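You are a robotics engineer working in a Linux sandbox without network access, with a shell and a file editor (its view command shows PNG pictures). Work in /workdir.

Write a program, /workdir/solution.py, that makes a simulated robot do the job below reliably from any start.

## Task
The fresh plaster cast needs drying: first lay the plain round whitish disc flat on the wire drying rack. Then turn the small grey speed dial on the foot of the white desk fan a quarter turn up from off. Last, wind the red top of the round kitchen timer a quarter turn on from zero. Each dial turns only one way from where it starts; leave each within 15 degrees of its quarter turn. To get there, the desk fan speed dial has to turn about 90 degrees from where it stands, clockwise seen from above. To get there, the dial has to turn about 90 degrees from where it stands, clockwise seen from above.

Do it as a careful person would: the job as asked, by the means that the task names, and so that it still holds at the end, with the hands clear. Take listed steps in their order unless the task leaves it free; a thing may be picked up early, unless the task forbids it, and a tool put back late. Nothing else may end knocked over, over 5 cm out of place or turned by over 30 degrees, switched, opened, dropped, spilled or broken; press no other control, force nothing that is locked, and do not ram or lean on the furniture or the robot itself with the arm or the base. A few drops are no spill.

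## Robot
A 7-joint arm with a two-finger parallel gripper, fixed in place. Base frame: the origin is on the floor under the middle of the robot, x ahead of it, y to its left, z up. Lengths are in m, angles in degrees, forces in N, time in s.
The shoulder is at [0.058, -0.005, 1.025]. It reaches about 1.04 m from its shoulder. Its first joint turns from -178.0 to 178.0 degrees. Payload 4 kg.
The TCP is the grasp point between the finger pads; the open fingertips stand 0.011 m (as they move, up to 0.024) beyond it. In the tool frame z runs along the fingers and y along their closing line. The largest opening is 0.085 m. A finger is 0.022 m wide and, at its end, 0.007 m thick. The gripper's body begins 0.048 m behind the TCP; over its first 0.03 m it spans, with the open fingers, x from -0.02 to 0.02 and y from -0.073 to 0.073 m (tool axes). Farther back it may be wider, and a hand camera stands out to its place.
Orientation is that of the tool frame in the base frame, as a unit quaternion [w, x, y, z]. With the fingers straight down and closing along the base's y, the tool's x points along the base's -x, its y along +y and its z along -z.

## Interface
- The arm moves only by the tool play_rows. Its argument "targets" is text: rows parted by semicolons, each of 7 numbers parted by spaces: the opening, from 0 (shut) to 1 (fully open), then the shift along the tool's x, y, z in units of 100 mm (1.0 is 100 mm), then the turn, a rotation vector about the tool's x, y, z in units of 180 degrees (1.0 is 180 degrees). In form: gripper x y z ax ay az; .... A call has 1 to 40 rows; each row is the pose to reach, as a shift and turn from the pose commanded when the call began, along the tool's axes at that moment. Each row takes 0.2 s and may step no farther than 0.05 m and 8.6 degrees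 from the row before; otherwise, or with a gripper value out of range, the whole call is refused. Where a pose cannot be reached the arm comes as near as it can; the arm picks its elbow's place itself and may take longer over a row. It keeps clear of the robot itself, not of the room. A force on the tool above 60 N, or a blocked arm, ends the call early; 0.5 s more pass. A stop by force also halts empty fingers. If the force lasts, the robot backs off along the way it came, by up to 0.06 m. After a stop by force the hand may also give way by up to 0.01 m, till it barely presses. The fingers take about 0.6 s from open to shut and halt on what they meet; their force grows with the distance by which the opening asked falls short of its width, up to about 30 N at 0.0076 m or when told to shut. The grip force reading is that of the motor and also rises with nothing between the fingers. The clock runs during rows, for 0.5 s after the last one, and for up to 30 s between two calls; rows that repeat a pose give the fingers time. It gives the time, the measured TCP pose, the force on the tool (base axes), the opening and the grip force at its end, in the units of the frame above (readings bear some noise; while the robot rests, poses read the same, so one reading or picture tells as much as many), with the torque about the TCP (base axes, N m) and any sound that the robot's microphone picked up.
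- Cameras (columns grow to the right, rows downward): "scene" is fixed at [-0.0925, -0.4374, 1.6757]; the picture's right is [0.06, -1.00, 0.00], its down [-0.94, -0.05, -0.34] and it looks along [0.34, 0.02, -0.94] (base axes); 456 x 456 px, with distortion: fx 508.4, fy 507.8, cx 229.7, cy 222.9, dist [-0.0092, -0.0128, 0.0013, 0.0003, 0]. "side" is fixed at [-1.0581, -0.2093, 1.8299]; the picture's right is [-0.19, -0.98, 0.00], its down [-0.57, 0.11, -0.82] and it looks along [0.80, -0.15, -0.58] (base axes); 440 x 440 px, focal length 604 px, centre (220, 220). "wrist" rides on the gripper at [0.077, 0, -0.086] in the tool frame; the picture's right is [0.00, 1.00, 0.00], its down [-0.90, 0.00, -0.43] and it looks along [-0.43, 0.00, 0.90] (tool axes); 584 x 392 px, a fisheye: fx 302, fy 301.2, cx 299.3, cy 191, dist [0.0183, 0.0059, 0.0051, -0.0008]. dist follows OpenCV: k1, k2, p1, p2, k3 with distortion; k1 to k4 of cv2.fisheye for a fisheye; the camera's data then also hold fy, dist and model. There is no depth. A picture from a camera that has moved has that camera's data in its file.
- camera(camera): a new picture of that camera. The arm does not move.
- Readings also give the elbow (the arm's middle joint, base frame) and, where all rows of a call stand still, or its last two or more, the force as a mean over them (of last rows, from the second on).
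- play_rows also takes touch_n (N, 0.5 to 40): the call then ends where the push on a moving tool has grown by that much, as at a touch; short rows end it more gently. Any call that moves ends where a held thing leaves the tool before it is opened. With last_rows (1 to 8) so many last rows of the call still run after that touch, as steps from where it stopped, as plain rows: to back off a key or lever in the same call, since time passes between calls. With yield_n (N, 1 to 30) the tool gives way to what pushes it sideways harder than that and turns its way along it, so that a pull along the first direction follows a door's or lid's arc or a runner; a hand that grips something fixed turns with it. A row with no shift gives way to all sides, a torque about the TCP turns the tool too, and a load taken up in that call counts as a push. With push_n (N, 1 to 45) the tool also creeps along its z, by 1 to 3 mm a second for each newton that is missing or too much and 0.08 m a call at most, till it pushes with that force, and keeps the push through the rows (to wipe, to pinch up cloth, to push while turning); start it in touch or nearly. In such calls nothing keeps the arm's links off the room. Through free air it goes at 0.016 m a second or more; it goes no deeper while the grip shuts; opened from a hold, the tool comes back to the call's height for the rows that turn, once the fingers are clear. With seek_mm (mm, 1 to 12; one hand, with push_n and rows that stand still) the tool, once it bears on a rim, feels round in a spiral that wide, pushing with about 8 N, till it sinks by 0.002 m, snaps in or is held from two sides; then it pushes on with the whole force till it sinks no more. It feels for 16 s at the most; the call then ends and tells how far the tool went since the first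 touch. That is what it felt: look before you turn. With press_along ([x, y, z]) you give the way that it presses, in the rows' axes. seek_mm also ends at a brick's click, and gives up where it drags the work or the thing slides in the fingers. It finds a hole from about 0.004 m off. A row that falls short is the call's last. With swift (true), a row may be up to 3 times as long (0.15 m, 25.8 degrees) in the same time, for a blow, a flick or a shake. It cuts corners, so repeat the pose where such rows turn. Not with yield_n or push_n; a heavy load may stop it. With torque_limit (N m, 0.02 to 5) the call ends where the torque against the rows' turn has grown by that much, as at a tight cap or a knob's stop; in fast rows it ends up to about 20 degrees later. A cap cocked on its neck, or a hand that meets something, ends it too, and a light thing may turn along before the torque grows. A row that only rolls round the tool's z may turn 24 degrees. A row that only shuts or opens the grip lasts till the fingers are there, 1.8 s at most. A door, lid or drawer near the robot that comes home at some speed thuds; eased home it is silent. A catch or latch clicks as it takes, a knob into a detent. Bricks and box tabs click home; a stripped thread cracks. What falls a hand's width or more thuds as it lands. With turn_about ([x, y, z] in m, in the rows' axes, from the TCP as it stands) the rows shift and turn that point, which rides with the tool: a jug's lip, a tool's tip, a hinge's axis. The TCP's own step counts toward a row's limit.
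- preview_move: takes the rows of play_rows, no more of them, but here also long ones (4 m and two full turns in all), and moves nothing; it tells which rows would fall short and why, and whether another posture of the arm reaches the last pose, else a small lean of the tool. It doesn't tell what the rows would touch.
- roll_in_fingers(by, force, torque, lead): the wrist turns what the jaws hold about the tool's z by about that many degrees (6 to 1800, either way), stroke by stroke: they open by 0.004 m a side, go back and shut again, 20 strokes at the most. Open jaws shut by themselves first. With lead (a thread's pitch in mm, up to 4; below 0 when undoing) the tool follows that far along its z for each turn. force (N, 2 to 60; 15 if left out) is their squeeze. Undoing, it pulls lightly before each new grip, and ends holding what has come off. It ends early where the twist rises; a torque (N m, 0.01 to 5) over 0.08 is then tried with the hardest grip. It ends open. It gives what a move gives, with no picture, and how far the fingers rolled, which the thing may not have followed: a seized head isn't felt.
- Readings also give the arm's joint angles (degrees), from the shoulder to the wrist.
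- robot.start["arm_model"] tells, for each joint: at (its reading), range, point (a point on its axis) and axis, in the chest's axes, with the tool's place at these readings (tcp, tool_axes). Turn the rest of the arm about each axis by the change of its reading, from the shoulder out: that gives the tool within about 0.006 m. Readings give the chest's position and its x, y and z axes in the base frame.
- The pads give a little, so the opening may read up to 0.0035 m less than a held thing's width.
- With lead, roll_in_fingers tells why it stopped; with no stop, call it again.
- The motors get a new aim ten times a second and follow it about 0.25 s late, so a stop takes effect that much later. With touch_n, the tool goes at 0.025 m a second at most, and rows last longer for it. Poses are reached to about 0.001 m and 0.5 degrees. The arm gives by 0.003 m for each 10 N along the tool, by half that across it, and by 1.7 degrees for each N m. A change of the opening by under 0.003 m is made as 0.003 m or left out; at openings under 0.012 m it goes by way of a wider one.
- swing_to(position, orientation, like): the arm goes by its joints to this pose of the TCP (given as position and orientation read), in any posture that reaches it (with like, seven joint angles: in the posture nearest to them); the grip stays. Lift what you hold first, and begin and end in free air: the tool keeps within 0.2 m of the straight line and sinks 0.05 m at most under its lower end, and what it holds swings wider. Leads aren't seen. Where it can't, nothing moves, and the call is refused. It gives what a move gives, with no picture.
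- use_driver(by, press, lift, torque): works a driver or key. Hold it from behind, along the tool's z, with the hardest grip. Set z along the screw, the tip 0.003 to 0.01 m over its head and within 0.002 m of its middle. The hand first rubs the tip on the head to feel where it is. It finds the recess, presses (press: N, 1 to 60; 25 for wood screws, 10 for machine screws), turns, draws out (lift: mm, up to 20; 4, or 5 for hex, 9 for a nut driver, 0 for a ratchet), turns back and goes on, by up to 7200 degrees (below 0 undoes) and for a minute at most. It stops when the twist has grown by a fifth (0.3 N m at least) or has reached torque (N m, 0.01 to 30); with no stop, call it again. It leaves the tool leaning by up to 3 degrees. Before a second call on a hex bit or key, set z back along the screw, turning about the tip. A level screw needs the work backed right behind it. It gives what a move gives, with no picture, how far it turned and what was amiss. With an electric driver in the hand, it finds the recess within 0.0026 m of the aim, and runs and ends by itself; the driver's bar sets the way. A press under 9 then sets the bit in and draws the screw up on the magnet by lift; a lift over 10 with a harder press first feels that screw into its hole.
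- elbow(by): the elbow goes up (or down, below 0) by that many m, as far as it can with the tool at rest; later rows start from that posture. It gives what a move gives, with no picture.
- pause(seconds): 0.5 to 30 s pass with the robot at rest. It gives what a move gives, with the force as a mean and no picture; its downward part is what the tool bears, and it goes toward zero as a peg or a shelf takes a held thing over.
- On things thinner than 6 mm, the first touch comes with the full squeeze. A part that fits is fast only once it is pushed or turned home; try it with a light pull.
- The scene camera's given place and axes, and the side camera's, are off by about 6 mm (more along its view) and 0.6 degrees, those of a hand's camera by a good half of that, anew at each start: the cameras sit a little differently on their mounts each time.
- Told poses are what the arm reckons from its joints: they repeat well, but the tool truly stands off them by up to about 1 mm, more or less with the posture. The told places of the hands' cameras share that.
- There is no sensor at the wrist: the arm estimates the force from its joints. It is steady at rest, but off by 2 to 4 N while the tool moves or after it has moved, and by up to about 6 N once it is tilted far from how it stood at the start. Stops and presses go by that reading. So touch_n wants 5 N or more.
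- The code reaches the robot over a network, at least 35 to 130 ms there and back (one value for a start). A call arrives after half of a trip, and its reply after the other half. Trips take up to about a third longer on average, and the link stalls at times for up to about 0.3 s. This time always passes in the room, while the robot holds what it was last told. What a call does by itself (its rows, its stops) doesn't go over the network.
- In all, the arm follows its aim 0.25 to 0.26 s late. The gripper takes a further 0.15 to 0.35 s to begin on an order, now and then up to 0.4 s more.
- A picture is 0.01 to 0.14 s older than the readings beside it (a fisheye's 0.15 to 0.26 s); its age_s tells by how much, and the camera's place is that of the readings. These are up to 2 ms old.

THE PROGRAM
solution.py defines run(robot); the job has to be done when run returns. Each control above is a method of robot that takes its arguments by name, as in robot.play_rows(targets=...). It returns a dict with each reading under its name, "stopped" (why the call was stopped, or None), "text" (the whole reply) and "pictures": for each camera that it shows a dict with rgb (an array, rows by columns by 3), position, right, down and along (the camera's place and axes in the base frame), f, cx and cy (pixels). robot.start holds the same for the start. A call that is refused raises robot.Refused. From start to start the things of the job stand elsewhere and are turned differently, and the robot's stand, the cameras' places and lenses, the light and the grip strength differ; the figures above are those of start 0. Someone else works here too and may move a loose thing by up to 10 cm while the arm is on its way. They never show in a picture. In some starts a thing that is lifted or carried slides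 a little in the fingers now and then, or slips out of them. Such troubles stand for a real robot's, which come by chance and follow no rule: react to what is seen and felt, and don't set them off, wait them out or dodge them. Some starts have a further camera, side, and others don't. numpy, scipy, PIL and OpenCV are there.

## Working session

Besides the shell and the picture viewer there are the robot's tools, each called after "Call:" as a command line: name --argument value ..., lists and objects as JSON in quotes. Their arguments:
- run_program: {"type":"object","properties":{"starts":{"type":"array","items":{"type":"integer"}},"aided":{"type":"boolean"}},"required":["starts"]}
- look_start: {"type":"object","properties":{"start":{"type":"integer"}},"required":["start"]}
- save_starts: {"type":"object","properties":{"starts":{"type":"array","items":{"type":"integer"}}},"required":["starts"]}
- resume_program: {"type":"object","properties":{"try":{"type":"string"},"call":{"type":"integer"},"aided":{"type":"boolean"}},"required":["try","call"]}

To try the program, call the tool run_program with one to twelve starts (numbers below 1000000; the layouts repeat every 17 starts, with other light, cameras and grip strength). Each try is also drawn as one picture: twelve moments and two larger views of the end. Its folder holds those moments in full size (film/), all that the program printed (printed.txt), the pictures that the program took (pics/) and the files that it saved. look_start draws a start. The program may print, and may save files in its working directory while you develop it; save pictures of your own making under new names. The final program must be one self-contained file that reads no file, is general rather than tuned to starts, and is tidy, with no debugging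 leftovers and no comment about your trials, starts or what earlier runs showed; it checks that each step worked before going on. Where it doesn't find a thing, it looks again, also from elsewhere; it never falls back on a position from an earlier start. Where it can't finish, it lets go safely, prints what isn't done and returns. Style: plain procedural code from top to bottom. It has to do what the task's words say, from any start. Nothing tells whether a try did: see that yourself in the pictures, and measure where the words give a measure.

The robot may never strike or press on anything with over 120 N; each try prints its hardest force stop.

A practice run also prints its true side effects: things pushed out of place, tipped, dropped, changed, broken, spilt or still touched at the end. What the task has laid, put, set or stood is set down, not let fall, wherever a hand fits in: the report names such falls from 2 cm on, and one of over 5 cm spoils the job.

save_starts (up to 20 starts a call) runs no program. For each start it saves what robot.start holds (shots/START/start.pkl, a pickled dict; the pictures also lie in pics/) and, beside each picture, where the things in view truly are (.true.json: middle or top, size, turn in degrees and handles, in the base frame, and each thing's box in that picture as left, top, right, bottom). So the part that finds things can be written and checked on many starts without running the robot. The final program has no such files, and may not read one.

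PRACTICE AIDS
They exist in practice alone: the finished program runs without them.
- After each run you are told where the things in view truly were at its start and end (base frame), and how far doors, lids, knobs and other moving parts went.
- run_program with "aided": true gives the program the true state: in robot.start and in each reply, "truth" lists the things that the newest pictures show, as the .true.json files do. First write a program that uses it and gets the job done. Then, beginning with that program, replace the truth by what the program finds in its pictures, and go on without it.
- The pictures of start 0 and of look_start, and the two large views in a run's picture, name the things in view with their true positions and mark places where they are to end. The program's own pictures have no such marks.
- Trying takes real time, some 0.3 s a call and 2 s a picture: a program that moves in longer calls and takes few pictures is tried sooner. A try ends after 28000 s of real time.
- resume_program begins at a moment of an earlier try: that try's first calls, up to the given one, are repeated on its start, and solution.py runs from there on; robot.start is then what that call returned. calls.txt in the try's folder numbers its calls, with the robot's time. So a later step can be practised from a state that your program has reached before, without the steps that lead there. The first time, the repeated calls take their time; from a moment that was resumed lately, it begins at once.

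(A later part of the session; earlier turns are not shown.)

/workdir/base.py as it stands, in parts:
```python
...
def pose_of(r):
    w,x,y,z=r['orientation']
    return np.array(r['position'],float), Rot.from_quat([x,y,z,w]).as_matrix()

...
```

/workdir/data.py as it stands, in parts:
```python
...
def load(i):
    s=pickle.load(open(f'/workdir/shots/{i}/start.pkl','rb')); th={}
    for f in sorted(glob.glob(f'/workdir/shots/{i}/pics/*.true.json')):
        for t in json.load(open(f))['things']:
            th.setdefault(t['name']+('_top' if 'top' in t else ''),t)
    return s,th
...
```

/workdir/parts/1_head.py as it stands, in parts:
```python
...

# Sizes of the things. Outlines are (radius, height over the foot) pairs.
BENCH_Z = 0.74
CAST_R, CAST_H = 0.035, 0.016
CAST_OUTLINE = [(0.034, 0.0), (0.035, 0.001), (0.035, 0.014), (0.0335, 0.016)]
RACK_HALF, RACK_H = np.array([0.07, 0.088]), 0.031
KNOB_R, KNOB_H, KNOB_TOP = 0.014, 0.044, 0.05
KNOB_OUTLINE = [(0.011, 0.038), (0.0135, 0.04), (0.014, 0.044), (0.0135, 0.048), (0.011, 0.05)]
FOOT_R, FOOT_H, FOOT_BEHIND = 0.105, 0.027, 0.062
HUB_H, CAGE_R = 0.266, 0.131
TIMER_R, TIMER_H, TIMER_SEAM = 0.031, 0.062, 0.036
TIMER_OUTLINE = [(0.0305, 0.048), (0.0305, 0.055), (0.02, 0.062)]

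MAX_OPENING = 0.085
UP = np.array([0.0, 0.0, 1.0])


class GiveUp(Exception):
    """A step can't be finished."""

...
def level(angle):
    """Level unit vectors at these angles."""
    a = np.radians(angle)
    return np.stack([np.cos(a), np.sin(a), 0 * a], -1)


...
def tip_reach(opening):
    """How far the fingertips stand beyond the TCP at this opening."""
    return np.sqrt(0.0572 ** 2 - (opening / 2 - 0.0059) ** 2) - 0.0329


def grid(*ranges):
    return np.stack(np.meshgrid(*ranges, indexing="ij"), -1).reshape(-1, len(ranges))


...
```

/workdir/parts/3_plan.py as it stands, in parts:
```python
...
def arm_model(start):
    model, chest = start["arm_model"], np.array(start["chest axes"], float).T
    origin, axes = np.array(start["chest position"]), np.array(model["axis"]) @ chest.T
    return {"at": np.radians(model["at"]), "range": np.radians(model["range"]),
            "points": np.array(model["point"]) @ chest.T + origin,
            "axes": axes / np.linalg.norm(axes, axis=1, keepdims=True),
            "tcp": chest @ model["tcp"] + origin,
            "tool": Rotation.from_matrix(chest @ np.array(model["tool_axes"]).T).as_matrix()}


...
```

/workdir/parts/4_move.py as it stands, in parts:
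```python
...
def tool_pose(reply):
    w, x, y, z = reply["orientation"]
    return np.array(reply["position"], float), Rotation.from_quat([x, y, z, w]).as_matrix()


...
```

View /workdir/view/a.png

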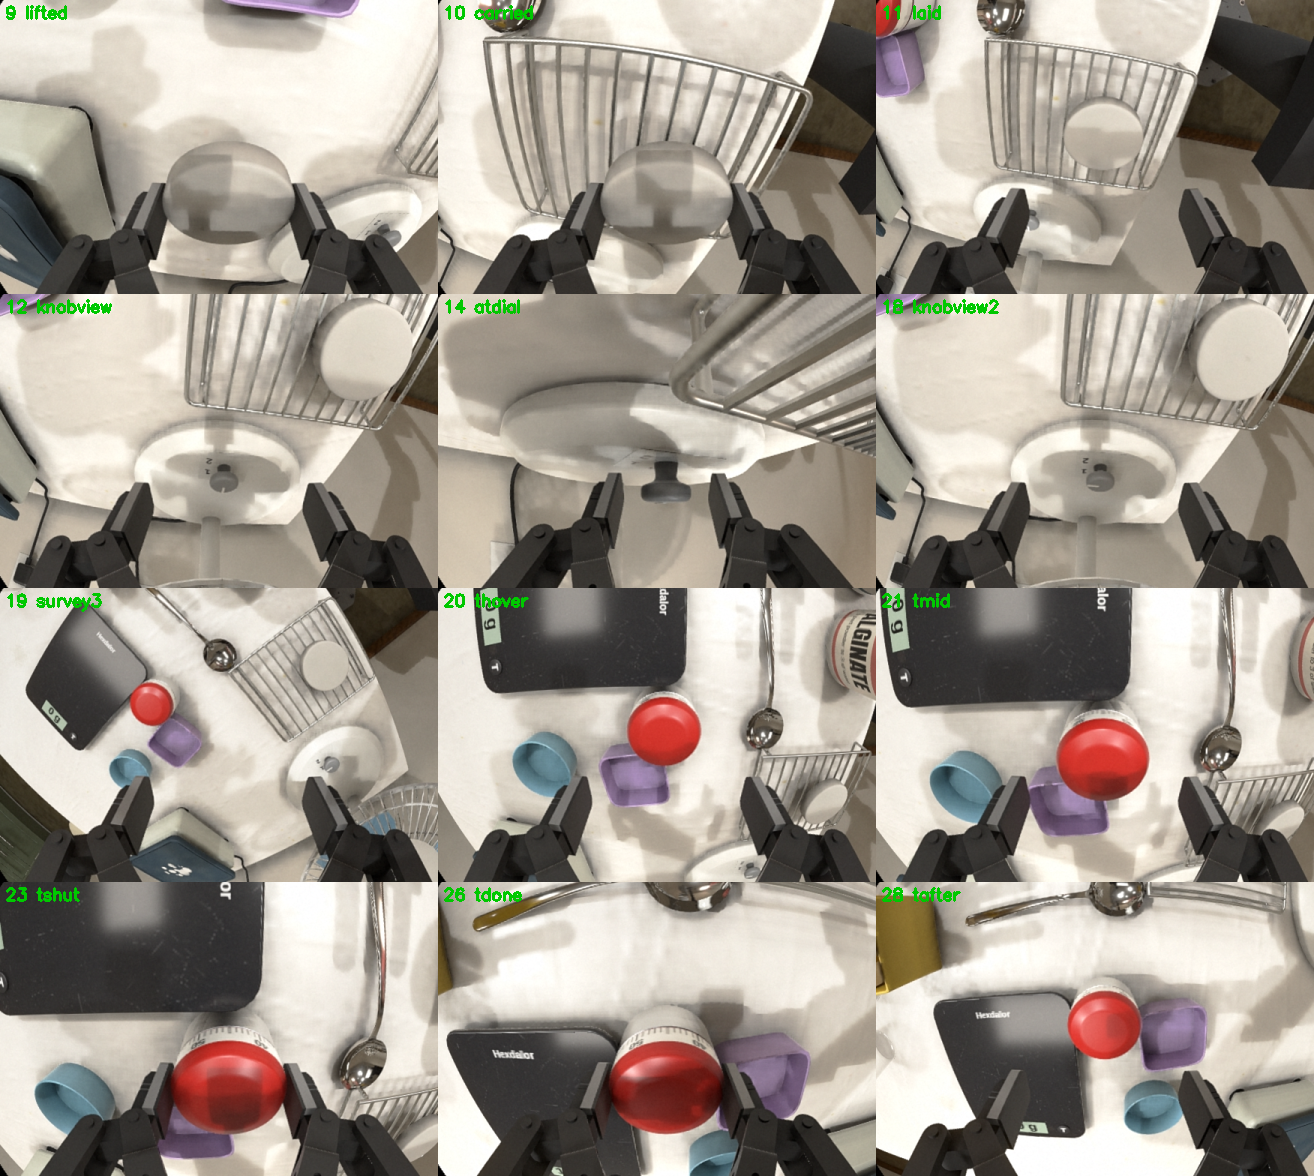

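```bash
cd /workdir; python - <<'E'
import pickle,numpy as np
from base import *
for run in ['009_start1','009_start13','011_start0','011_start4','011_start7','011_start9']:
    d=pickle.load(open(f'runs/{run}/log.pkl','rb')); print(run)
    for e in d['log']:
        if e['name'] in('taround','tshut','tpress','thalf','tdone','topen'):
            r=e['reply']; p,R=pose_of(r); k=e['known']
            print('  ',e['name'],p.round(4),round(np.degrees(np.arccos(-R[2,2]))),r['gripper_width'],r['finger_force'],np.round(r['ft_force'],1),np.round(r['torque'],2),k['dial']['now'],k.get('kitchen timer',{}).get('yaw'),k['dial']['centre'])
E
```

```text
009_start1
   taround [ 0.4362 -0.5255  0.7984] 0 0.0848 0.2 [-0.5 -0.2 -0.1] [ 0.02 -0.19  0.14] 0.0 45.0 [0.436, -0.526, 0.788]
   tshut [ 0.4361 -0.5253  0.7986] 0 0.062 30.5 [-1.2  0.8  1.9] [-0.07 -0.19  0.13] 0.0 45.0 [0.435, -0.525, 0.788]
   tpress [ 0.4362 -0.5258  0.7986] 0 0.062 29.7 [-2.   2.5  6.6] [ 0.   -0.13  0.13] 0.0 45.0 [0.436, -0.526, 0.788]
   thalf [ 0.4366 -0.5265  0.7985] 0 0.062 29.7 [-1.7  1.   6.8] [0.12 0.01 0.04] 44.7 43.0 [0.436, -0.526, 0.788]
   tdone [ 0.4361 -0.5268  0.7985] 0 0.062 29.6 [-1.3  0.1  6.9] [ 0.15 -0.06  0.11] 90.0 43.0 [0.436, -0.526, 0.788]
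   topen [ 0.4363 -0.5253  0.7977] 0 0.0848 0.1 [-0.3  0.   0. ] [ 0.02 -0.15  0.09] 89.9 42.0 [0.436, -0.526, 0.788]
009_start13
   taround [ 0.2214 -0.7041  0.7968] 6 0.0848 0.1 [-1.3  1.7  0.7] [-0.07 -0.12  0.05] 0.0 92.0 [0.224, -0.705, 0.788]
   tshut [ 0.221  -0.7051  0.7987] 6 0.0614 29.1 [-1.6  0.1  1.6] [-0.2   0.12 -0.06] 0.4 93.0 [0.224, -0.705, 0.788]
   tpress [ 0.2211 -0.705   0.7987] 6 0.0614 29.2 [-2.7  2.2  7.5] [ 0.01  0.15 -0.04] 0.4 93.0 [0.224, -0.705, 0.788]
   thalf [ 0.2246 -0.7049  0.7987] 6 0.0614 28.5 [0.  0.7 6.8] [-0.13  0.08 -0.01] 43.0 89.0 [0.226, -0.706, 0.788]
   tdone [ 0.2262 -0.7048  0.799 ] 6 0.0614 29.4 [ 0.5 -2.2  7.3] [0.15 0.07 0.09] 88.7 89.0 [0.226, -0.706, 0.788]
   topen [ 0.2235 -0.7042  0.7978] 6 0.0848 0.0 [-0.4 -1.3  1. ] [ 0.16 -0.04 -0.01] 88.6 89.0 [0.225, -0.706, 0.788]
011_start0
   taround [-0.0149 -0.6294  0.7985] 0 0.0848 0.0 [0.1 1.  0.4] [-0.28  0.   -0.04] 0.0 0.0 [-0.014, -0.63, 0.788]
   tshut [-0.0149 -0.6293  0.799 ] 0 0.062 30.4 [-0.7  0.8  1.9] [-0.17 -0.04 -0.02] 0.0 0.0 [-0.014, -0.629, 0.788]
   tpress [-0.0149 -0.6294  0.799 ] 0 0.062 29.8 [-0.7  3.1  7.5] [-0.06 -0.09 -0.02] -0.0 0.0 [-0.014, -0.629, 0.788]
   thalf [-0.0144 -0.6294  0.7989] 0 0.062 30.0 [0.  3.2 7.5] [-0.03  0.09  0.06] 43.8 -3.0 [-0.014, -0.63, 0.788]
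   tdone [-0.0134 -0.6306  0.799 ] 0 0.062 30.1 [0.1 3.4 8.1] [-0.48 -0.06  0.13] 87.1 -5.0 [-0.014, -0.632, 0.788]
   topen [-0.0149 -0.6292  0.7979] 0 0.0848 0.0 [0.3 0.5 0.8] [-0.14  0.05  0.07] 87.0 -5.0 [-0.014, -0.632, 0.788]
011_start4
   taround [-0.0142 -0.6795  0.7988] 0 0.0851 0.0 [ 1.5  0.9 -0.7] [-0.07  0.23 -0.06] 0.0 0.0 [-0.014, -0.68, 0.788]
   tshut [-0.0141 -0.6794  0.7991] 0 0.0612 41.5 [ 2.1  0.6 -0.5] [-0.11  0.21 -0.09] 0.0 0.0 [-0.014, -0.679, 0.788]
   tpress [-0.014  -0.6804  0.7992] 0 0.0612 41.6 [1.6 3.6 3.6] [-0.08  0.13 -0.06] 0.1 0.0 [-0.014, -0.68, 0.788]
   thalf [-0.0141 -0.6802  0.7993] 0 0.0612 41.3 [0.9 0.6 5.4] [0.12 0.19 0.19] 44.3 -2.0 [-0.014, -0.681, 0.788]
   tdone [-0.0136 -0.6805  0.7992] 0 0.0612 41.7 [2.1 1.4 3.3] [ 0.06  0.39 -0.03] 89.7 -2.0 [-0.014, -0.681, 0.788]
   topen [-0.0137 -0.6798  0.7986] 0 0.0851 0.0 [ 1.5 -0.7 -3. ] [ 0.2   0.19 -0.17] 89.4 -3.0 [-0.014, -0.681, 0.788]
011_start7
   taround [ 0.1615 -0.6584  0.7982] 10 0.0852 0.2 [-0.2  2.2  1.6] [-0.36  0.01 -0.18] 0.0 -9.0 [0.163, -0.658, 0.788]
   tshut [ 0.1611 -0.6583  0.798 ] 10 0.0619 41.4 [-0.9  1.9  1.2] [-0.22 -0.09 -0.19] 0.0 -9.0 [0.162, -0.658, 0.788]
   tpress [ 0.1614 -0.6587  0.7974] 10 0.0619 41.9 [0.  3.6 5.2] [-0.23  0.13 -0.18] 0.1 -9.0 [0.162, -0.658, 0.788]
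   thalf [ 0.1605 -0.6584  0.7975] 10 0.0619 42.2 [-1.5  1.1  5.7] [-0.04  0.06 -0.18] 42.3 -13.0 [0.162, -0.659, 0.788]
   tdone [ 0.1615 -0.6571  0.7977] 10 0.0619 41.8 [-3.4  1.7  6.3] [-0.35 -0.21 -0.15] 84.0 -17.0 [0.162, -0.658, 0.788]
   topen [ 0.1619 -0.6563  0.7982] 10 0.0852 0.1 [0.7 0.5 2. ] [-0.05  0.08 -0.12] 83.5 -18.0 [0.163, -0.657, 0.788]
011_start9
   taround [-0.0155 -0.6804  0.7973] 0 0.0853 0.0 [-0.2  0.8  0.8] [-0.03 -0.02  0.08] 0.0 0.0 [-0.014, -0.68, 0.788]
   tshut [-0.0152 -0.6802  0.7982] 0 0.0621 43.7 [0.1 0.5 0.4] [ 0.03 -0.05  0.12] 0.0 0.0 [-0.014, -0.68, 0.788]
   tpress [-0.0152 -0.6803  0.7982] 0 0.0621 43.4 [0.4 2.7 5.7] [ 0.13 -0.05  0.13] 0.0 0.0 [-0.014, -0.68, 0.788]
   thalf [-0.0158 -0.6811  0.7981] 0 0.0621 43.8 [-0.7  1.3  4. ] [-0.05 -0.14 -0.04] 39.2 -7.0 [-0.014, -0.681, 0.788]
   tdone [-0.015  -0.6809  0.7981] 0 0.0621 43.8 [-0.3  1.6  4.5] [-0.08 -0.03  0.1 ] 81.9 -11.0 [-0.014, -0.682, 0.788]
   topen [-0.0149 -0.6798  0.798 ] 0 0.0853 0.1 [-0.4  1.3 -0.3] [-0.15 -0.09  0.04] 81.7 -11.0 [-0.014, -0.681, 0.788]
```

```bash
cd /workdir; cat > parts/2a_views.py <<'E'


# ---------------------------------------------------------------- pictures

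def project(view, points):
    x, y, z = np.moveaxis((points - view["position"]) @ view["axes"], -1, 0)
    k = view["dist"]
    if view["fisheye"]:
        r = np.hypot(x, y) + 1e-12
        t = np.arctan2(r, z)
        scale = t * (1 + t * t * (k[0] + t * t * (k[1] + t * t * (k[2] + t * t * k[3])))) / r
        x, y = x * scale, y * scale
    else:
        x, y = x / np.maximum(z, 1e-3), y / np.maximum(z, 1e-3)
        r = np.minimum(x * x + y * y, 1.0)
        scale = 1 + r * (k[0] + r * (k[1] + r * k[4]))
        x, y = (x * scale + 2 * k[2] * x * y + k[3] * (r + 2 * x * x),
                y * scale + 2 * k[3] * x * y + k[2] * (r + 2 * y * y))
    return np.stack([x, y], -1) * view["focal"] + view["centre"]


def sample(image, pixels):
    """The image's values at these pixels, and zero beyond its borders."""
    flat = np.float32(pixels).reshape(-1, 2)
    rows = np.pad(flat, ((0, -len(flat) % 1024), (0, 0))).reshape(-1, 1024, 2)
    values = cv2.remap(image, rows, None, cv2.INTER_LINEAR).reshape(-1, *image.shape[2:])
    return values[:len(flat)].reshape(pixels.shape[:-1] + image.shape[2:])


def blur(image, width):
    return cv2.GaussianBlur(image, (0, 0), width)


def make_view(picture):
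    """A picture with its lens, and with its colours as logarithms against the white of the bench."""
    rgb = np.float32(picture["rgb"])
    grey = rgb.mean(2)
    low, high = np.percentile(grey, [75, 92])
    colour = np.log(blur(rgb, 0.7) + 12) - np.log(np.median(rgb[(grey >= low) & (grey <= high)], 0) + 12)
    red, green, blue = np.moveaxis(colour, -1, 0)
    seen = np.zeros(grey.shape, np.float32)
    seen[4:-4, 4:-4] = 1
    return {"position": np.array(picture["position"], float),
            "axes": np.array([picture["right"], picture["down"], picture["along"]], float).T,
            "focal": np.array([picture["f"], picture.get("fy", picture["f"])]),
            "centre": np.array([picture["cx"], picture["cy"]]),
            "dist": picture.get("dist", [0.0] * 5), "fisheye": picture.get("model") == "fisheye",
            "light": colour.mean(2), "warm": red - blue, "rosy": (red + blue) / 2 - green,
            "red": red - np.maximum(green, blue), "seen": seen}


def image_normals(view, points, tangents, outward):
    """Pixels of points on an edge, and the edge's normals there on its outward side."""
    pixels = project(view, points)
    normals = (project(view, points + 1e-4 * tangents) - pixels)[..., ::-1] * [1, -1]
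    side = np.sign(((project(view, points + 1e-4 * outward) - pixels) * normals).sum(-1))
    return pixels, normals * (side / (np.linalg.norm(normals, axis=-1) + 1e-12))[..., None]


def nearest_edges(image, pixels, normals, reach, falling=0.0):
    """The strongest rise of the image near each pixel along its normal, and its size. Falls count in part."""
    steps = np.arange(-reach - 1, reach + 1.01, 0.25)
    profile = sample(image, pixels[:, None] + steps[:, None] * normals[:, None])
    rise, steps = profile[:, 8:] - profile[:, :-8], steps[4:-4]
    rise = np.maximum(rise, -falling * rise)
    best = (rise * np.exp(-0.5 * (steps / reach) ** 2)).argmax(1)
    size = rise[np.arange(len(rise)), best]
    weights = np.clip(rise - 0.5 * size[:, None], 0, None) * (np.abs(steps - steps[best, None]) <= 1.5)
    return pixels + normals * (weights @ steps / (weights.sum(1) + 1e-9))[:, None], size


def finger_edges():
    """Points on the edges of the open fingers, their tangents and their brighter sides, in the tool frame."""
    edges = [((-10.78, 42.8, 7), (-10.78, 42.8, -23), (0, -1, 0), 16),
             ((7, 42.8, 12.05), (-7, 42.8, 12.05), (0, -1, 0), 10),
             ((11.17, 44.27, 8), (11.17, 44.27, -22), (0, 1, 0), 14),
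             ((11.17, 49.45, -2), (11.17, 49.45, -22), (0, -1, 0), 10),
             ((11.17, 43.5, 8.72), (11.17, 48, 8.72), (0, 0, 1), 6),
             ((11.17, 45.3, -25.56), (11.17, 48.5, -25.56), (0, 0, 1), 4)]
    half = np.array([(point / 1000, np.subtract(b, a) / 30, bright)
                     for a, b, bright, count in edges for point in np.linspace(a, b, count)])
    return np.concatenate([half, half * [1, -1, 1]]).transpose(1, 0, 2)


def hand_camera_mount(pictures):
    """Where the hand camera truly sits on the tool, from how it sees the open fingers."""
    view = make_view(dict(pictures[0], rgb=np.max([picture["rgb"] for picture in pictures], 0)))
    points, tangents, bright = finger_edges()

    def mounted(change):
        return dict(view, position=CAMERA_PLACE + CAMERA_AXES @ change[:3] / 1000,
                    axes=CAMERA_AXES @ Rotation.from_rotvec(np.radians(change[3:])).as_matrix())

    def misses(change):
        across = ((project(mounted(change), points) - edges) * normals).sum(1)
        return np.r_[across * np.clip(size / 0.08, 0, 1) / 0.3, change / [2, 2, 4.5, 0.3, 0.3, 0.3]]

    _, normals = image_normals(mounted(np.zeros(6)), points, tangents, bright)
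    shifts = grid(np.arange(-7, 7.1), np.arange(-7, 7.1), np.arange(-15, 15.1, 1.5))
    pixels = project(mounted(np.zeros(6)), points - (shifts @ CAMERA_AXES.T)[:, None] / 1000)
    soft = blur(view["light"], 1.0)
    rise = sample(soft, pixels + 1.5 * normals) - sample(soft, pixels - 1.5 * normals)
    change = np.r_[shifts[np.clip(rise, -0.3, 0.4).mean(1).argmax()], 0, 0, 0]
    for reach in (4, 2.5, 2):
        pixels, normals = image_normals(mounted(change), points, tangents, bright)
        edges, size = nearest_edges(np.exp(view["light"]), pixels, normals, reach)
        change = least_squares(misses, change, loss="soft_l1").x
    return mounted(change)["position"], mounted(change)["axes"]


def hand_view(picture, reply, mount):
    """A view of the hand camera, placed by the tool's reading, with the fingers marked as unseen."""
    view = dict(make_view(picture), position=mount[0], axes=mount[1])
    side, tip = reply["gripper_width"] / 2, tip_reach(reply["gripper_width"])
    for s in (-1, 1):
        finger = grid([-0.012, 0.012], [s * (side - 0.001), s * (side + 0.008)], [tip - 0.04, tip + 0.001])
        knuckle = grid([-0.02, 0.02], [s * (side - 0.006), s * (side + 0.031)], [tip - 0.065, tip - 0.036])
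        palm = grid([-0.02, 0.02], [0.0, s * 0.075], [-0.09, -0.056])
        for block in (finger, knuckle, palm):
            cv2.fillConvexPoly(view["seen"], cv2.convexHull(np.int32(project(view, block).round())), 0)
    position, axes = tool_pose(reply)
    return dict(view, position=position + axes @ mount[0], axes=axes @ mount[1],
                seen=cv2.erode(view["seen"], np.ones((5, 5))))
E
python - <<'E'
s=open('/workdir/parts/1_head.py').read()
if 'CAMERA_PLACE' not in s:
    s=s.replace("MAX_OPENING = 0.085\n","MAX_OPENING = 0.085\nCAMERA_PLACE = np.array([0.077, 0.0, -0.086])\nCAMERA_AXES = np.array([[0, 1, 0], [-0.9026, 0, -0.4305], [-0.4305, 0, 0.9026]]).T\n")
open('/workdir/parts/1_head.py','w').write(s)
E
cat > h.py <<'E'
import glob,pickle,os,numpy as np,cv2,time
np.set_printoptions(precision=2,suppress=True,linewidth=200)
for f in sorted(glob.glob('/workdir/parts/[1-4]*.py')): exec(compile(open(f).read(),f,'exec'),globals())
def logs(pat='*'):
    for f in sorted(glob.glob(f'/workdir/runs/{pat}/log.pkl')):
        d=pickle.load(open(f,'rb'))
        if not isinstance(d,dict) or len(d['log'])<5: continue
        d['name']=f.split('/')[-2]
        d['mount']=hand_camera_mount([d['start']['pictures']['wrist']]+[e['pic'] for e in d['log'][:5] if e['cam']=='wrist'])
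        yield d
def V(d,e):
    if 'view' not in e: e['view']=hand_view(e['pic'],e['reply'],d['mount']) if e['cam']=='wrist' else make_view(e['pic'])
    return e['view']
def named(d,*names): return [e for e in d['log'] if e['name'] in names]
def bgr(e): return cv2.cvtColor(e['pic']['rgb'],cv2.COLOR_RGB2BGR)
def tile(ims,cols,out='/workdir/view/a.png'):
    h=max(i.shape[0] for i in ims); w=max(i.shape[1] for i in ims)
    ims=[np.pad(i,((0,h-i.shape[0]),(0,w-i.shape[1]),(0,0))) for i in ims]
    while len(ims)%cols: ims.append(ims[0]*0)
    cv2.imwrite(out,np.vstack([np.hstack(ims[k:k+cols]) for k in range(0,len(ims),cols)]))
E
python - <<'E'
from h import *
ims=[]
for d in logs():
    m1=hand_camera_mount([d['start']['pictures']['wrist']])
    print(d['name'],(d['mount'][0]-CAMERA_PLACE)*1000,(m1[0]-CAMERA_PLACE)*1000,np.degrees(Rotation.from_matrix(d['mount'][1]@CAMERA_AXES.T).as_rotvec()),np.degrees(Rotation.from_matrix(m1[1]@CAMERA_AXES.T).as_rotvec()))
    if d['name']=='011_start0':
        for e in named(d,'survey1','lifted','atdial','tshut'):
            im=bgr(e); im[V(d,e)['seen']==0,1]=120; ims.append(im)
tile(ims,2)
E
```

```text
009_start1 [-1.99  1.42  1.15] [-2.2   1.54  0.93] [0.33 0.3  0.34] [0.36 0.45 0.4 ]
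009_start13 [ 0.43  0.04 -1.32] [ 0.39  0.27 -1.38] [-0.21 -0.12  0.11] [-0.15 -0.09  0.2 ]
011_start0 [ 3.57 -2.57  4.39] [ 3.55 -2.51  4.38] [ 0.05 -0.11 -0.37] [ 0.06 -0.11 -0.33]
011_start12 [-0.76 -3.67  5.3 ] [-0.75 -3.64  5.31] [ 0.17 -0.26  0.02] [ 0.18 -0.28  0.04]
011_start4 [-2.16 -1.74  7.9 ] [-2.25 -1.53  7.8 ] [-0.07 -0.07 -0.32] [-0.04  0.02 -0.22]
011_start6 [-3.13 -3.89  8.44] [-3.1  -3.86  8.54] [ 0.06 -0.23 -0.02] [ 0.06 -0.27  0.  ]
011_start7 [-2.92 -1.29  0.5 ] [-2.97 -1.5   0.46] [ 0.08 -0.08 -0.4 ] [ 0.01 -0.02 -0.47]
011_start9 [-0.25  0.34  2.78] [-0.24  0.48  2.78] [ 0.01 -0.17 -0.14] [ 0.03 -0.18 -0.06]
```

View /workdir/view/a.png

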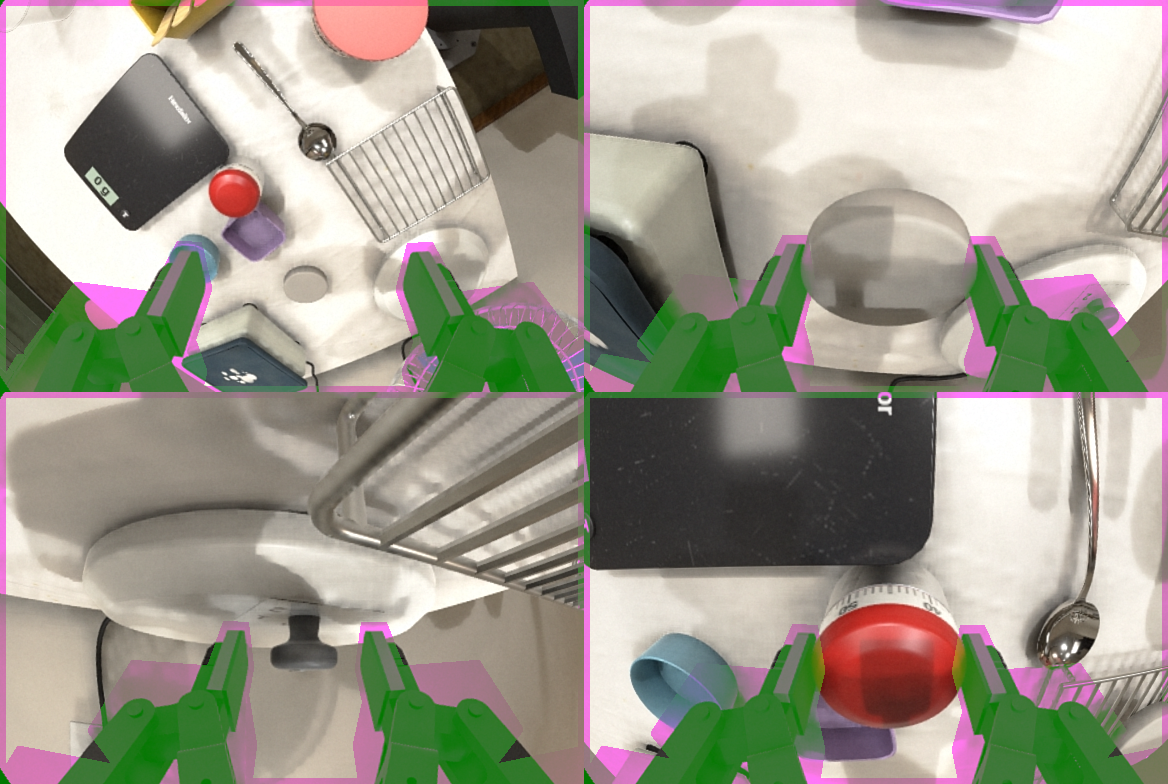

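```bash
cd /workdir; python - <<'E'
s=open('/workdir/parts/2a_views.py').read()
old=s[s.index("        knuckle = grid("):s.index("            cv2.fillConvexPoly")]
new='''        knuckle = grid([-0.014, 0.014], [s * (side - 0.004), s * (side + 0.027)], [tip - 0.05, tip - 0.037])
        palm = grid([-0.02, 0.02], [0.0, s * 0.07], [-0.09, -0.058])
        for block in (finger, np.vstack([knuckle, palm[np.abs(palm[:, 1]) > 0]]), palm):
'''
s=s.replace(old,new); open('/workdir/parts/2a_views.py','w').write(s)
E
cat > parts/2b_round.py <<'E'


# ---------------------------------------------------------------- round things

def axis_of(state):
    """A round thing's state is its place, then the level part of its axis."""
    lean = state[..., 3:]
    return np.concatenate([lean, np.sqrt(np.maximum(1 - (lean ** 2).sum(-1, keepdims=True), 0.01))], -1)


def silhouette(view, outline, states, count):
    """Points on a round thing's silhouette, their tangents and their outward sides, for rows of states."""
    axis = axis_of(states)[..., None, :]
    tangents = np.cross(axis, level(np.arange(count) * 360.0 / count))
    tangents /= np.linalg.norm(tangents, axis=-1, keepdims=True)
    radial = np.cross(tangents, axis)
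    eye = view["position"] - states[..., None, :3]
    radii, heights = np.array(outline).T
    angles = np.arctan2(radii - (eye * radial).sum(-1)[..., None], (eye * axis).sum(-1)[..., None] - heights)
    corner = angles.argmax(-1)[..., None]
    points = states[..., None, :3] + radii[corner] * radial + heights[corner] * axis
    angle = angles.max(-1)[..., None]
    return points, tangents, np.cos(angle) * radial + np.sin(angle) * axis


def edge_image(view, thing):
    """The image in which the thing stands out, lower inside it than around it."""
    return -view["red"] if thing is TIMER else view["light"]


def edge_scores(views, thing, states, width):
    """For rows of states, how much of the thing's silhouette lies on edges."""
    total = count = 0.0
    for view in views:
        soft = blur(edge_image(view, thing), width)
        slopes = np.dstack([*np.gradient(soft)[::-1], view["seen"]]) * np.float32([2.5 * width, 2.5 * width, 1])
        pixels, normals = image_normals(view, *silhouette(view, thing["outline"], states, 32))
        dx, dy, seen = np.moveaxis(sample(slopes, pixels), -1, 0)
        across, along = dx * normals[..., 0] + dy * normals[..., 1], dy * normals[..., 0] - dx * normals[..., 1]
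        rise = np.maximum(np.maximum(across, -thing["falling"] * across) - 1.5 * np.abs(along), 0)
        total = total + (seen * rise / (rise + thing["step"])).sum(-1)
        count = count + seen.sum(-1)
    return total / (count + 4)


def settle(views, thing, state, prior, spread):
    """Draw the silhouette onto the nearest edges: the state, and the share of the silhouette that lies on one."""
    def misses(state):
        gaps = [((project(view, silhouette(view, thing["outline"], state, 72)[0]) - edges) * normals).sum(1) * weight
                for view, edges, normals, weight, _ in found]
        return np.concatenate(gaps) / 0.6

    for reach in (3.0, 2.0, 1.5):
        found = []
        for view in views:
            pixels, normals = image_normals(view, *silhouette(view, thing["outline"], state, 72))
            edges, size = nearest_edges(edge_image(view, thing), pixels, normals, reach, thing["falling"])
            seen = sample(view["seen"], pixels) > 0.99
            found.append((view, edges, normals, seen * np.clip(size / thing["step"], 0, 1), seen))
        start = (state - prior) / spread
        state = prior + spread * least_squares(lambda u: np.r_[misses(prior + spread * u), 0.5 * u], start,
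                                               loss="soft_l1", diff_step=None, max_nfev=12).x
    weights, seen = (np.concatenate([entry[k] for entry in found]) for k in (3, 4))
    return state, (weights * np.exp(-0.5 * (misses(state) * 0.6 / (weights + 1e-9)) ** 2)).sum() / (seen.sum() + 10)


def fit_round(views, thing, prior, spread):
    """The state near the prior at which the thing's silhouette best fits the views, and how well it does."""
    noise = np.random.default_rng(0).standard_normal((200 * 2 ** int((spread > 0.002).sum() - 1), 5))
    state, scale = prior, spread
    for width in (2.5, 1.8, 1.2):
        states = state + scale * noise
        scores = edge_scores(views, thing, states, width) - 0.005 * (((states - prior) / spread) ** 2).sum(1)
        state, scale = states[scores.argmax()], scale * 0.35
    return settle(views, thing, state, prior, spread)
E
python - <<'E'
s=open('/workdir/parts/1_head.py').read()
a=s.index("# Sizes of the things"); b=s.index("MAX_OPENING =")
s=s[:a]+'''# Sizes of the things.
BENCH_Z = 0.74
CAST_R, CAST_H = 0.035, 0.016
RACK_HALF, RACK_H = np.array([0.07, 0.088]), 0.031
KNOB_R, KNOB_H, KNOB_TOP = 0.014, 0.044, 0.05
FOOT_R, FOOT_H, FOOT_BEHIND = 0.105, 0.027, 0.062
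HUB_H, CAGE_R = 0.266, 0.131
TIMER_R, TIMER_H, TIMER_SEAM = 0.031, 0.062, 0.036

# Round things: (radius, height) pairs of the outline, over the cast's middle or else over the bench; the step in
# brightness that makes a clear edge; and how much an edge counts where the thing is the brighter side.
CAST = {"outline": [(0.034, -0.008), (0.035, -0.007), (0.035, 0.006), (0.0335, 0.008)], "step": 0.04, "falling": 0.6}
KNOB = {"outline": [(0.011, 0.038), (0.0135, 0.04), (0.014, 0.044), (0.0135, 0.048), (0.011, 0.05)],
        "step": 0.1, "falling": 0.0}
FOOT = {"outline": [(0.105, 0.0), (0.105, 0.012), (0.1, 0.02)], "step": 0.04, "falling": 1.0}
TIMER = {"outline": [(0.0305, 0.048), (0.0305, 0.055), (0.02, 0.062)], "step": 0.25, "falling": 0.0}

'''+s[b:]
open('/workdir/parts/1_head.py','w').write(s)
E
cat > t_round.py <<'E'
from h import *
import sys
def truth_state(e,what):
    k=e['known']
    if what=='CAST': return np.r_[k['fresh round cast']['centre'],0,0]
    if what=='KNOB': return np.r_[k['desk fan speed dial']['centre'][:2],.74,0,0]
    if what=='FOOT': return np.r_[k['desk fan']['centre'][:2],.74,0,0]
    if what=='TIMER': return np.r_[k['dial']['centre'][:2],.74,0,0]
S=('survey0','survey1','survey2')
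SETS={'CAST':[S,('hover',),('mid',),('around',),('lifted',),('laid',)],'KNOB':[S,('knobview',),('predial',),('atdial',)],'FOOT':[S,('knobview',)],'TIMER':[S,('thover',),('tmid',),('taround',)]}
if __name__=='__main__':
  D=list(logs())
  for what in sys.argv[1:]:
    for names in SETS[what]:
        out=[]; t0=time.time()
        for d in D:
            es=[named(d,n)[0] for n in names if named(d,n)]
            if not es: continue
            t=truth_state(es[-1],what)
            st,q=fit_round([V(d,e) for e in es],globals()[what],t+[.003,-.002,0,0,0],np.array([.005,.005,.0019,1e-4,1e-4]))
            out.append('%5.1f %5.1f %5.1f q%.2f'%(*((st-t)[:3]*1000),q))
        print(what,names[0].ljust(8),' |'.join(out),'%.1fs'%((time.time()-t0)/len(out)))
E
python t_round.py CAST KNOB FOOT TIMER
```

```text
CAST survey0    0.2  -1.8  -0.6 q0.76 | -2.7  -0.2   1.7 q0.87 |  0.6  -1.2   1.3 q0.85 | -3.2  -1.2   2.1 q0.75 | -1.2   0.6   0.8 q0.82 |  2.7  -1.0   0.3 q0.69 | -2.0  -0.9  -2.1 q0.75 | -1.3  -0.5   1.0 q0.71 0.1s
CAST hover      0.2  -3.1   2.4 q0.81 | -2.1  -0.2   0.5 q0.82 | -0.3  -3.1   2.0 q0.82 | -1.0   0.8  -0.9 q0.74 | -3.0  -0.2   2.9 q0.74 |  0.7  -3.1   1.0 q0.84 |  0.1  -1.1   0.0 q0.71 |  0.2  -0.9   1.6 q0.73 0.1s
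CAST mid       -0.3  -1.5   1.6 q0.83 | 14.6  -7.1  -0.4 q0.84 |  0.8  -1.5   1.7 q0.82 |  2.7  -7.4   5.7 q0.35 | -0.0  -0.1   1.9 q0.84 | -1.6  -2.4  -6.7 q0.72 | -4.8   6.7  -3.9 q0.36 | -0.8  -0.4  -1.1 q0.83 0.0s
CAST around     0.1  -0.7  -0.1 q0.84 | -1.3  -0.4  -0.2 q0.83 |  0.1  -0.6   0.1 q0.78 | -1.8  -0.4   1.1 q0.80 | -0.4   0.8  -1.0 q0.82 |  0.4   0.1  -0.6 q0.82 | -0.9  -0.2  -0.9 q0.85 0.1s
CAST lifted    -0.2  -0.8  -0.8 q0.83 | -1.4  -0.5  -0.9 q0.83 | -0.5  -0.6  -0.1 q0.80 | -1.8   0.5  -0.3 q0.78 |  0.0   0.2  -1.1 q0.73 | -0.7  -0.8  -1.0 q0.75 | -1.2   0.3   0.7 q0.82 0.1s
CAST laid       2.3   3.5  -3.7 q0.68 | -1.0  -1.5   1.6 q0.74 |  6.2   0.7  -4.0 q0.66 | -0.6  12.0  -5.1 q0.55 | -1.0  -1.1   1.9 q0.66 |  3.0   8.8  -1.3 q0.69 | -0.6  -1.6  -0.8 q0.78 0.1s
KNOB survey0    0.2  -1.2  -2.2 q0.79 | -1.2  -0.7  -1.9 q0.79 |  1.5  -1.4  -2.1 q0.79 | -3.1  -2.3   1.3 q0.83 | -2.6  -1.1   1.7 q0.80 |  2.4  -1.1  -2.3 q0.81 | -0.5  -0.1  -2.8 q0.81 | -1.8  -2.9   2.6 q0.82 0.1s
KNOB knobview   4.3   5.1  -5.8 q0.67 |  2.6   0.9  -3.6 q0.57 |  9.2   0.2  -7.8 q0.70 |  7.0   1.4  -5.6 q0.65 |  8.8   1.2  -7.2 q0.66 |  9.0   0.1  -8.4 q0.66 |  6.6   0.3  -5.4 q0.64 0.1s
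KNOB predial    5.6  15.5  -6.9 q0.61 | 14.1   7.8  -6.4 q0.63 | 18.0   8.0  -5.9 q0.70 | 14.2   8.6  -5.1 q0.64 | 14.0   7.9  -6.7 q0.63 | 16.4   8.6  -6.4 q0.63 | 15.5   2.7  -5.8 q0.63 0.1s
KNOB atdial     8.0  22.6  -4.6 q0.57 | 25.3  13.2  -5.3 q0.57 | 24.5  12.0  -3.1 q0.70 | 13.1   8.1  -0.8 q0.57 | 20.7  10.7  -3.4 q0.61 | 16.9   7.3  -4.6 q0.58 | 25.9   5.8  -4.0 q0.64 0.1s
FOOT survey0    8.6  -6.1  -0.4 q0.64 | 12.5   2.9 -12.4 q0.67 | 14.8   2.2  -9.9 q0.65 |  9.2  -1.5  -5.1 q0.64 | 10.8  -0.5  -4.9 q0.66 |  3.7   3.7   5.2 q0.66 | 10.5   4.6 -10.3 q0.61 | 11.4  -1.5  -6.3 q0.68 0.1s
FOOT knobview   2.4   1.6  -0.9 q0.66 |  3.8   1.5  -1.7 q0.68 |  2.4  -0.4  -0.7 q0.67 | 12.4   0.8  -3.3 q0.61 |  3.3   1.0  -0.9 q0.68 |  4.0  -0.2  -2.7 q0.69 |  2.7  -0.1  -0.4 q0.67 0.0s
TIMER survey0    0.7  -2.6  -5.5 q0.81 |  1.0  -2.4  -2.5 q0.76 |  1.2  -2.6  -4.9 q0.80 |  4.3  -8.4  -7.3 q0.81 |  1.4  -4.4  -9.4 q0.78 |  2.2  -2.4  -4.7 q0.75 |  0.9  -2.2  -6.3 q0.70 |  0.5  -4.8  -8.0 q0.77 0.1s
TIMER thover     1.5  -0.4  -6.6 q0.84 | -1.4  -0.9  -5.4 q0.85 |  3.0  -0.6  -5.7 q0.83 |  2.5   0.4  -6.5 q0.84 |  3.5   1.5  -7.1 q0.83 |  1.8   0.4  -6.5 q0.84 0.1s
TIMER tmid       1.3   1.0  -3.1 q0.80 | -1.3  -0.4  -3.1 q0.77 |  2.8   0.0  -5.1 q0.77 |  2.0   0.1  -3.2 q0.78 |  2.7   0.5  -4.7 q0.78 |  1.2  -0.4  -3.0 q0.79 0.1s
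TIMER taround    0.9   0.3  -1.1 q0.72 | -0.9  -0.3  -1.6 q0.65 |  2.1  -1.3  -0.3 q0.70 |  1.8  -0.4  -0.7 q0.70 |  1.2   1.1  -1.9 q0.70 |  1.0  -0.7  -1.3 q0.71 0.1s
```

```bash
cd /workdir; cat > t_side.py <<'E'
from h import *
from t_round import truth_state
def side(d,e,what,rr,hh,k):
    v=V(d,e); t=truth_state(e,what); eye=v['position']-t[:3]; a=np.cross(UP,eye); a/=np.linalg.norm(a)
    u=np.arange(-rr,rr,1/k); h=np.arange(hh[1],hh[0],-1/k)
    P=t[:3]+u[None,:,None]*a+h[:,None,None]*UP
    im=sample(np.float32(bgr(e)),project(v,P)); im=(255*(np.clip(im,0,255)/255)**.7).astype(np.uint8); o=im.copy()
    for g in np.arange(-.2,.2,.005):
        x=int((g+rr)*k); y=int((hh[1]-g)*k); c=(0,200,0) if round(g*1000)%10 else (0,0,220)
        cv2.line(im,(x,0),(x,999),c,1); cv2.line(im,(0,y),(999,y),c,1)
    im=cv2.addWeighted(im,.25,o,.75,0)
    for g in np.arange(-.2,.2,.01):
        cv2.putText(im,'%d'%round(g*1000),(int((g+rr)*k)-8,10),0,.35,(255,0,0),1); cv2.putText(im,'%d'%round(g*1000),(0,int((hh[1]-g)*k)+4),0,.35,(255,0,0),1)
    cv2.putText(im,'%s el %.0f'%(e['name'],np.degrees(np.arctan2(eye[2]-np.mean(hh),np.hypot(*eye[:2])))),(20,im.shape[0]-6),0,.45,(255,0,0),1)
    return im
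D=list(logs('011_start[047]')); ims=[]
for d in D:
    for n in('atdial','predial','knobview'): ims.append(side(d,named(d,n)[0],'KNOB',.025,(.02,.065),7000))
tile(ims,3)
E
python t_side.py
```

```text
(no output)
```

View /workdir/view/a.png

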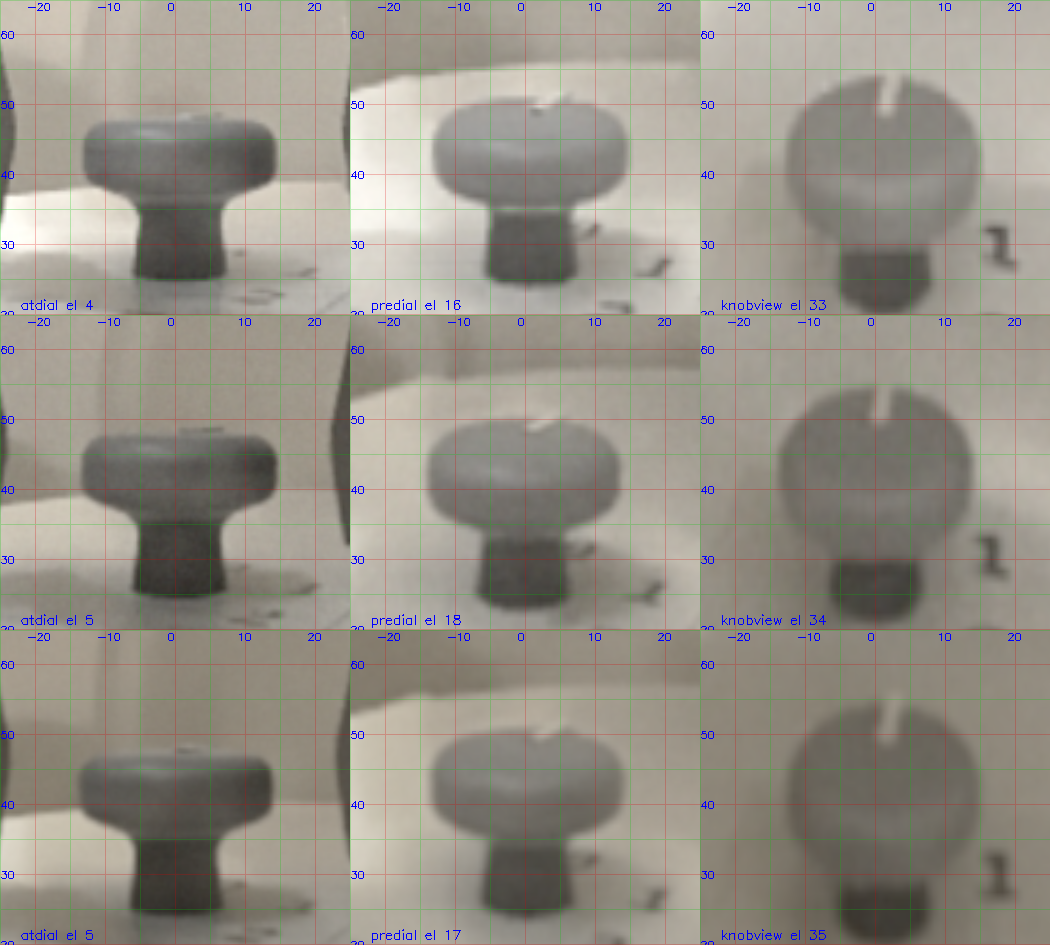

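```bash
cd /workdir; cat > t_prof.py <<'E'
from h import *
from t_round import truth_state
D=list(logs())
S=('survey0','survey1','survey2')
def run(what,names,x0,build,reaches):
    thing=globals()[what]; x=np.array(x0,float)
    es=[(d,e) for d in D for n in names for e in named(d,n)[:1]]
    if what=='CAST': es=[(d,e) for d,e in es if e['known']['fresh round cast']['tilt']<2 and not(e['name']=='mid' and d['name'][4:] in('start13','start6','start7','start12'))]
    for reach in reaches:
        F=[]
        for d,e in es:
            v=V(d,e); t=truth_state(e,what)
            px,n=image_normals(v,*silhouette(v,np.array(build(x))/1000,t,72))
            ed,size=nearest_edges(edge_image(v,thing),px,n,reach,thing['falling'])
            F.append((v,t,ed,n,(sample(v['seen'],px)>.99)*np.clip(size/thing['step'],0,1)))
        f=lambda x:np.r_[np.concatenate([((project(v,silhouette(v,np.array(build(x))/1000,t,72)[0])-ed)*n).sum(1)*w for v,t,ed,n,w in F]),(x-x0)*1.0]
        r=least_squares(f,x,loss='soft_l1',f_scale=1.); x=r.x
        print(what,np.round(build(x),1).tolist(),np.median(np.abs(r.fun)))
run('CAST',S+('hover','mid','around','lifted'),[34,-8,35,-7,6,33.5,8],lambda x:[(x[0],x[1]),(x[2],x[3]),(x[2],x[4]),(x[5],x[6])],(3,2.5,2.5))
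run('KNOB',S+('knobview','predial','atdial'),[9,37,12.8,38.5,13.8,12.5,46.8,10,47.4],lambda x:[(x[0],x[1]),(x[2],x[3]),(x[4],41),(x[4],45),(x[5],x[6]),(x[7],x[8])],(3,2.5,2.5))
run('TIMER',S+('survey3','thover','tmid','taround'),[30.5,44,30,53,26,58,15,60],lambda x:[(x[0],x[1]),(x[2],x[3]),(x[4],x[5]),(x[6],x[7])],(6,4,3,2.5))
run('FOOT',S+('knobview','predial'),[104,0,105,10,100,20,90,26],lambda x:[(x[0],x[1]),(x[2],x[3]),(x[4],x[5]),(x[6],x[7])],(4,3,2.5))
E
python t_prof.py
```

```text
CAST [[34.0, -8.0], [35.1, -8.0], [35.1, 6.0], [35.1, 6.4]] 0.8845848680808994
CAST [[34.0, -8.0], [35.1, -8.2], [35.1, 6.0], [35.2, 6.4]] 0.8822138030217268
CAST [[34.0, -8.0], [35.1, -8.2], [35.1, 6.0], [35.2, 6.3]] 0.877990996294518
KNOB [[6.6, 36.8], [13.4, 39.5], [13.8, 41.0], [13.8, 45.0], [12.6, 47.0], [10.4, 47.2]] 0.357536011791068
KNOB [[9.8, 38.0], [13.5, 39.8], [13.8, 41.0], [13.8, 45.0], [12.7, 47.0], [10.9, 47.0]] 0.2898731336315434
KNOB [[9.3, 37.9], [13.5, 39.8], [13.8, 41.0], [13.8, 45.0], [12.7, 46.9], [10.7, 47.0]] 0.305255858842155
TIMER [[30.1, 48.7], [28.8, 54.8], [27.5, 57.2], [15.0, 60.0]] 0.8604346776101393
TIMER [[30.1, 49.0], [28.9, 54.7], [27.6, 57.2], [15.0, 60.0]] 0.8659746759329262
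TIMER [[30.1, 49.0], [28.9, 54.7], [27.6, 57.2], [15.0, 60.0]] 0.853997465666018
TIMER [[30.1, 49.0], [28.9, 54.6], [27.6, 57.1], [15.0, 60.0]] 0.8272162055981341
FOOT [[99.3, -3.2], [104.4, 9.3], [97.5, 19.4], [91.3, 25.3]] 0.8896116787873765
FOOT [[97.2, -4.8], [104.3, 10.0], [97.0, 18.7], [90.7, 25.5]] 0.7557445556279085
FOOT [[95.9, -5.9], [104.2, 10.4], [96.6, 19.0], [90.3, 25.6]] 0.6956625182474987
```

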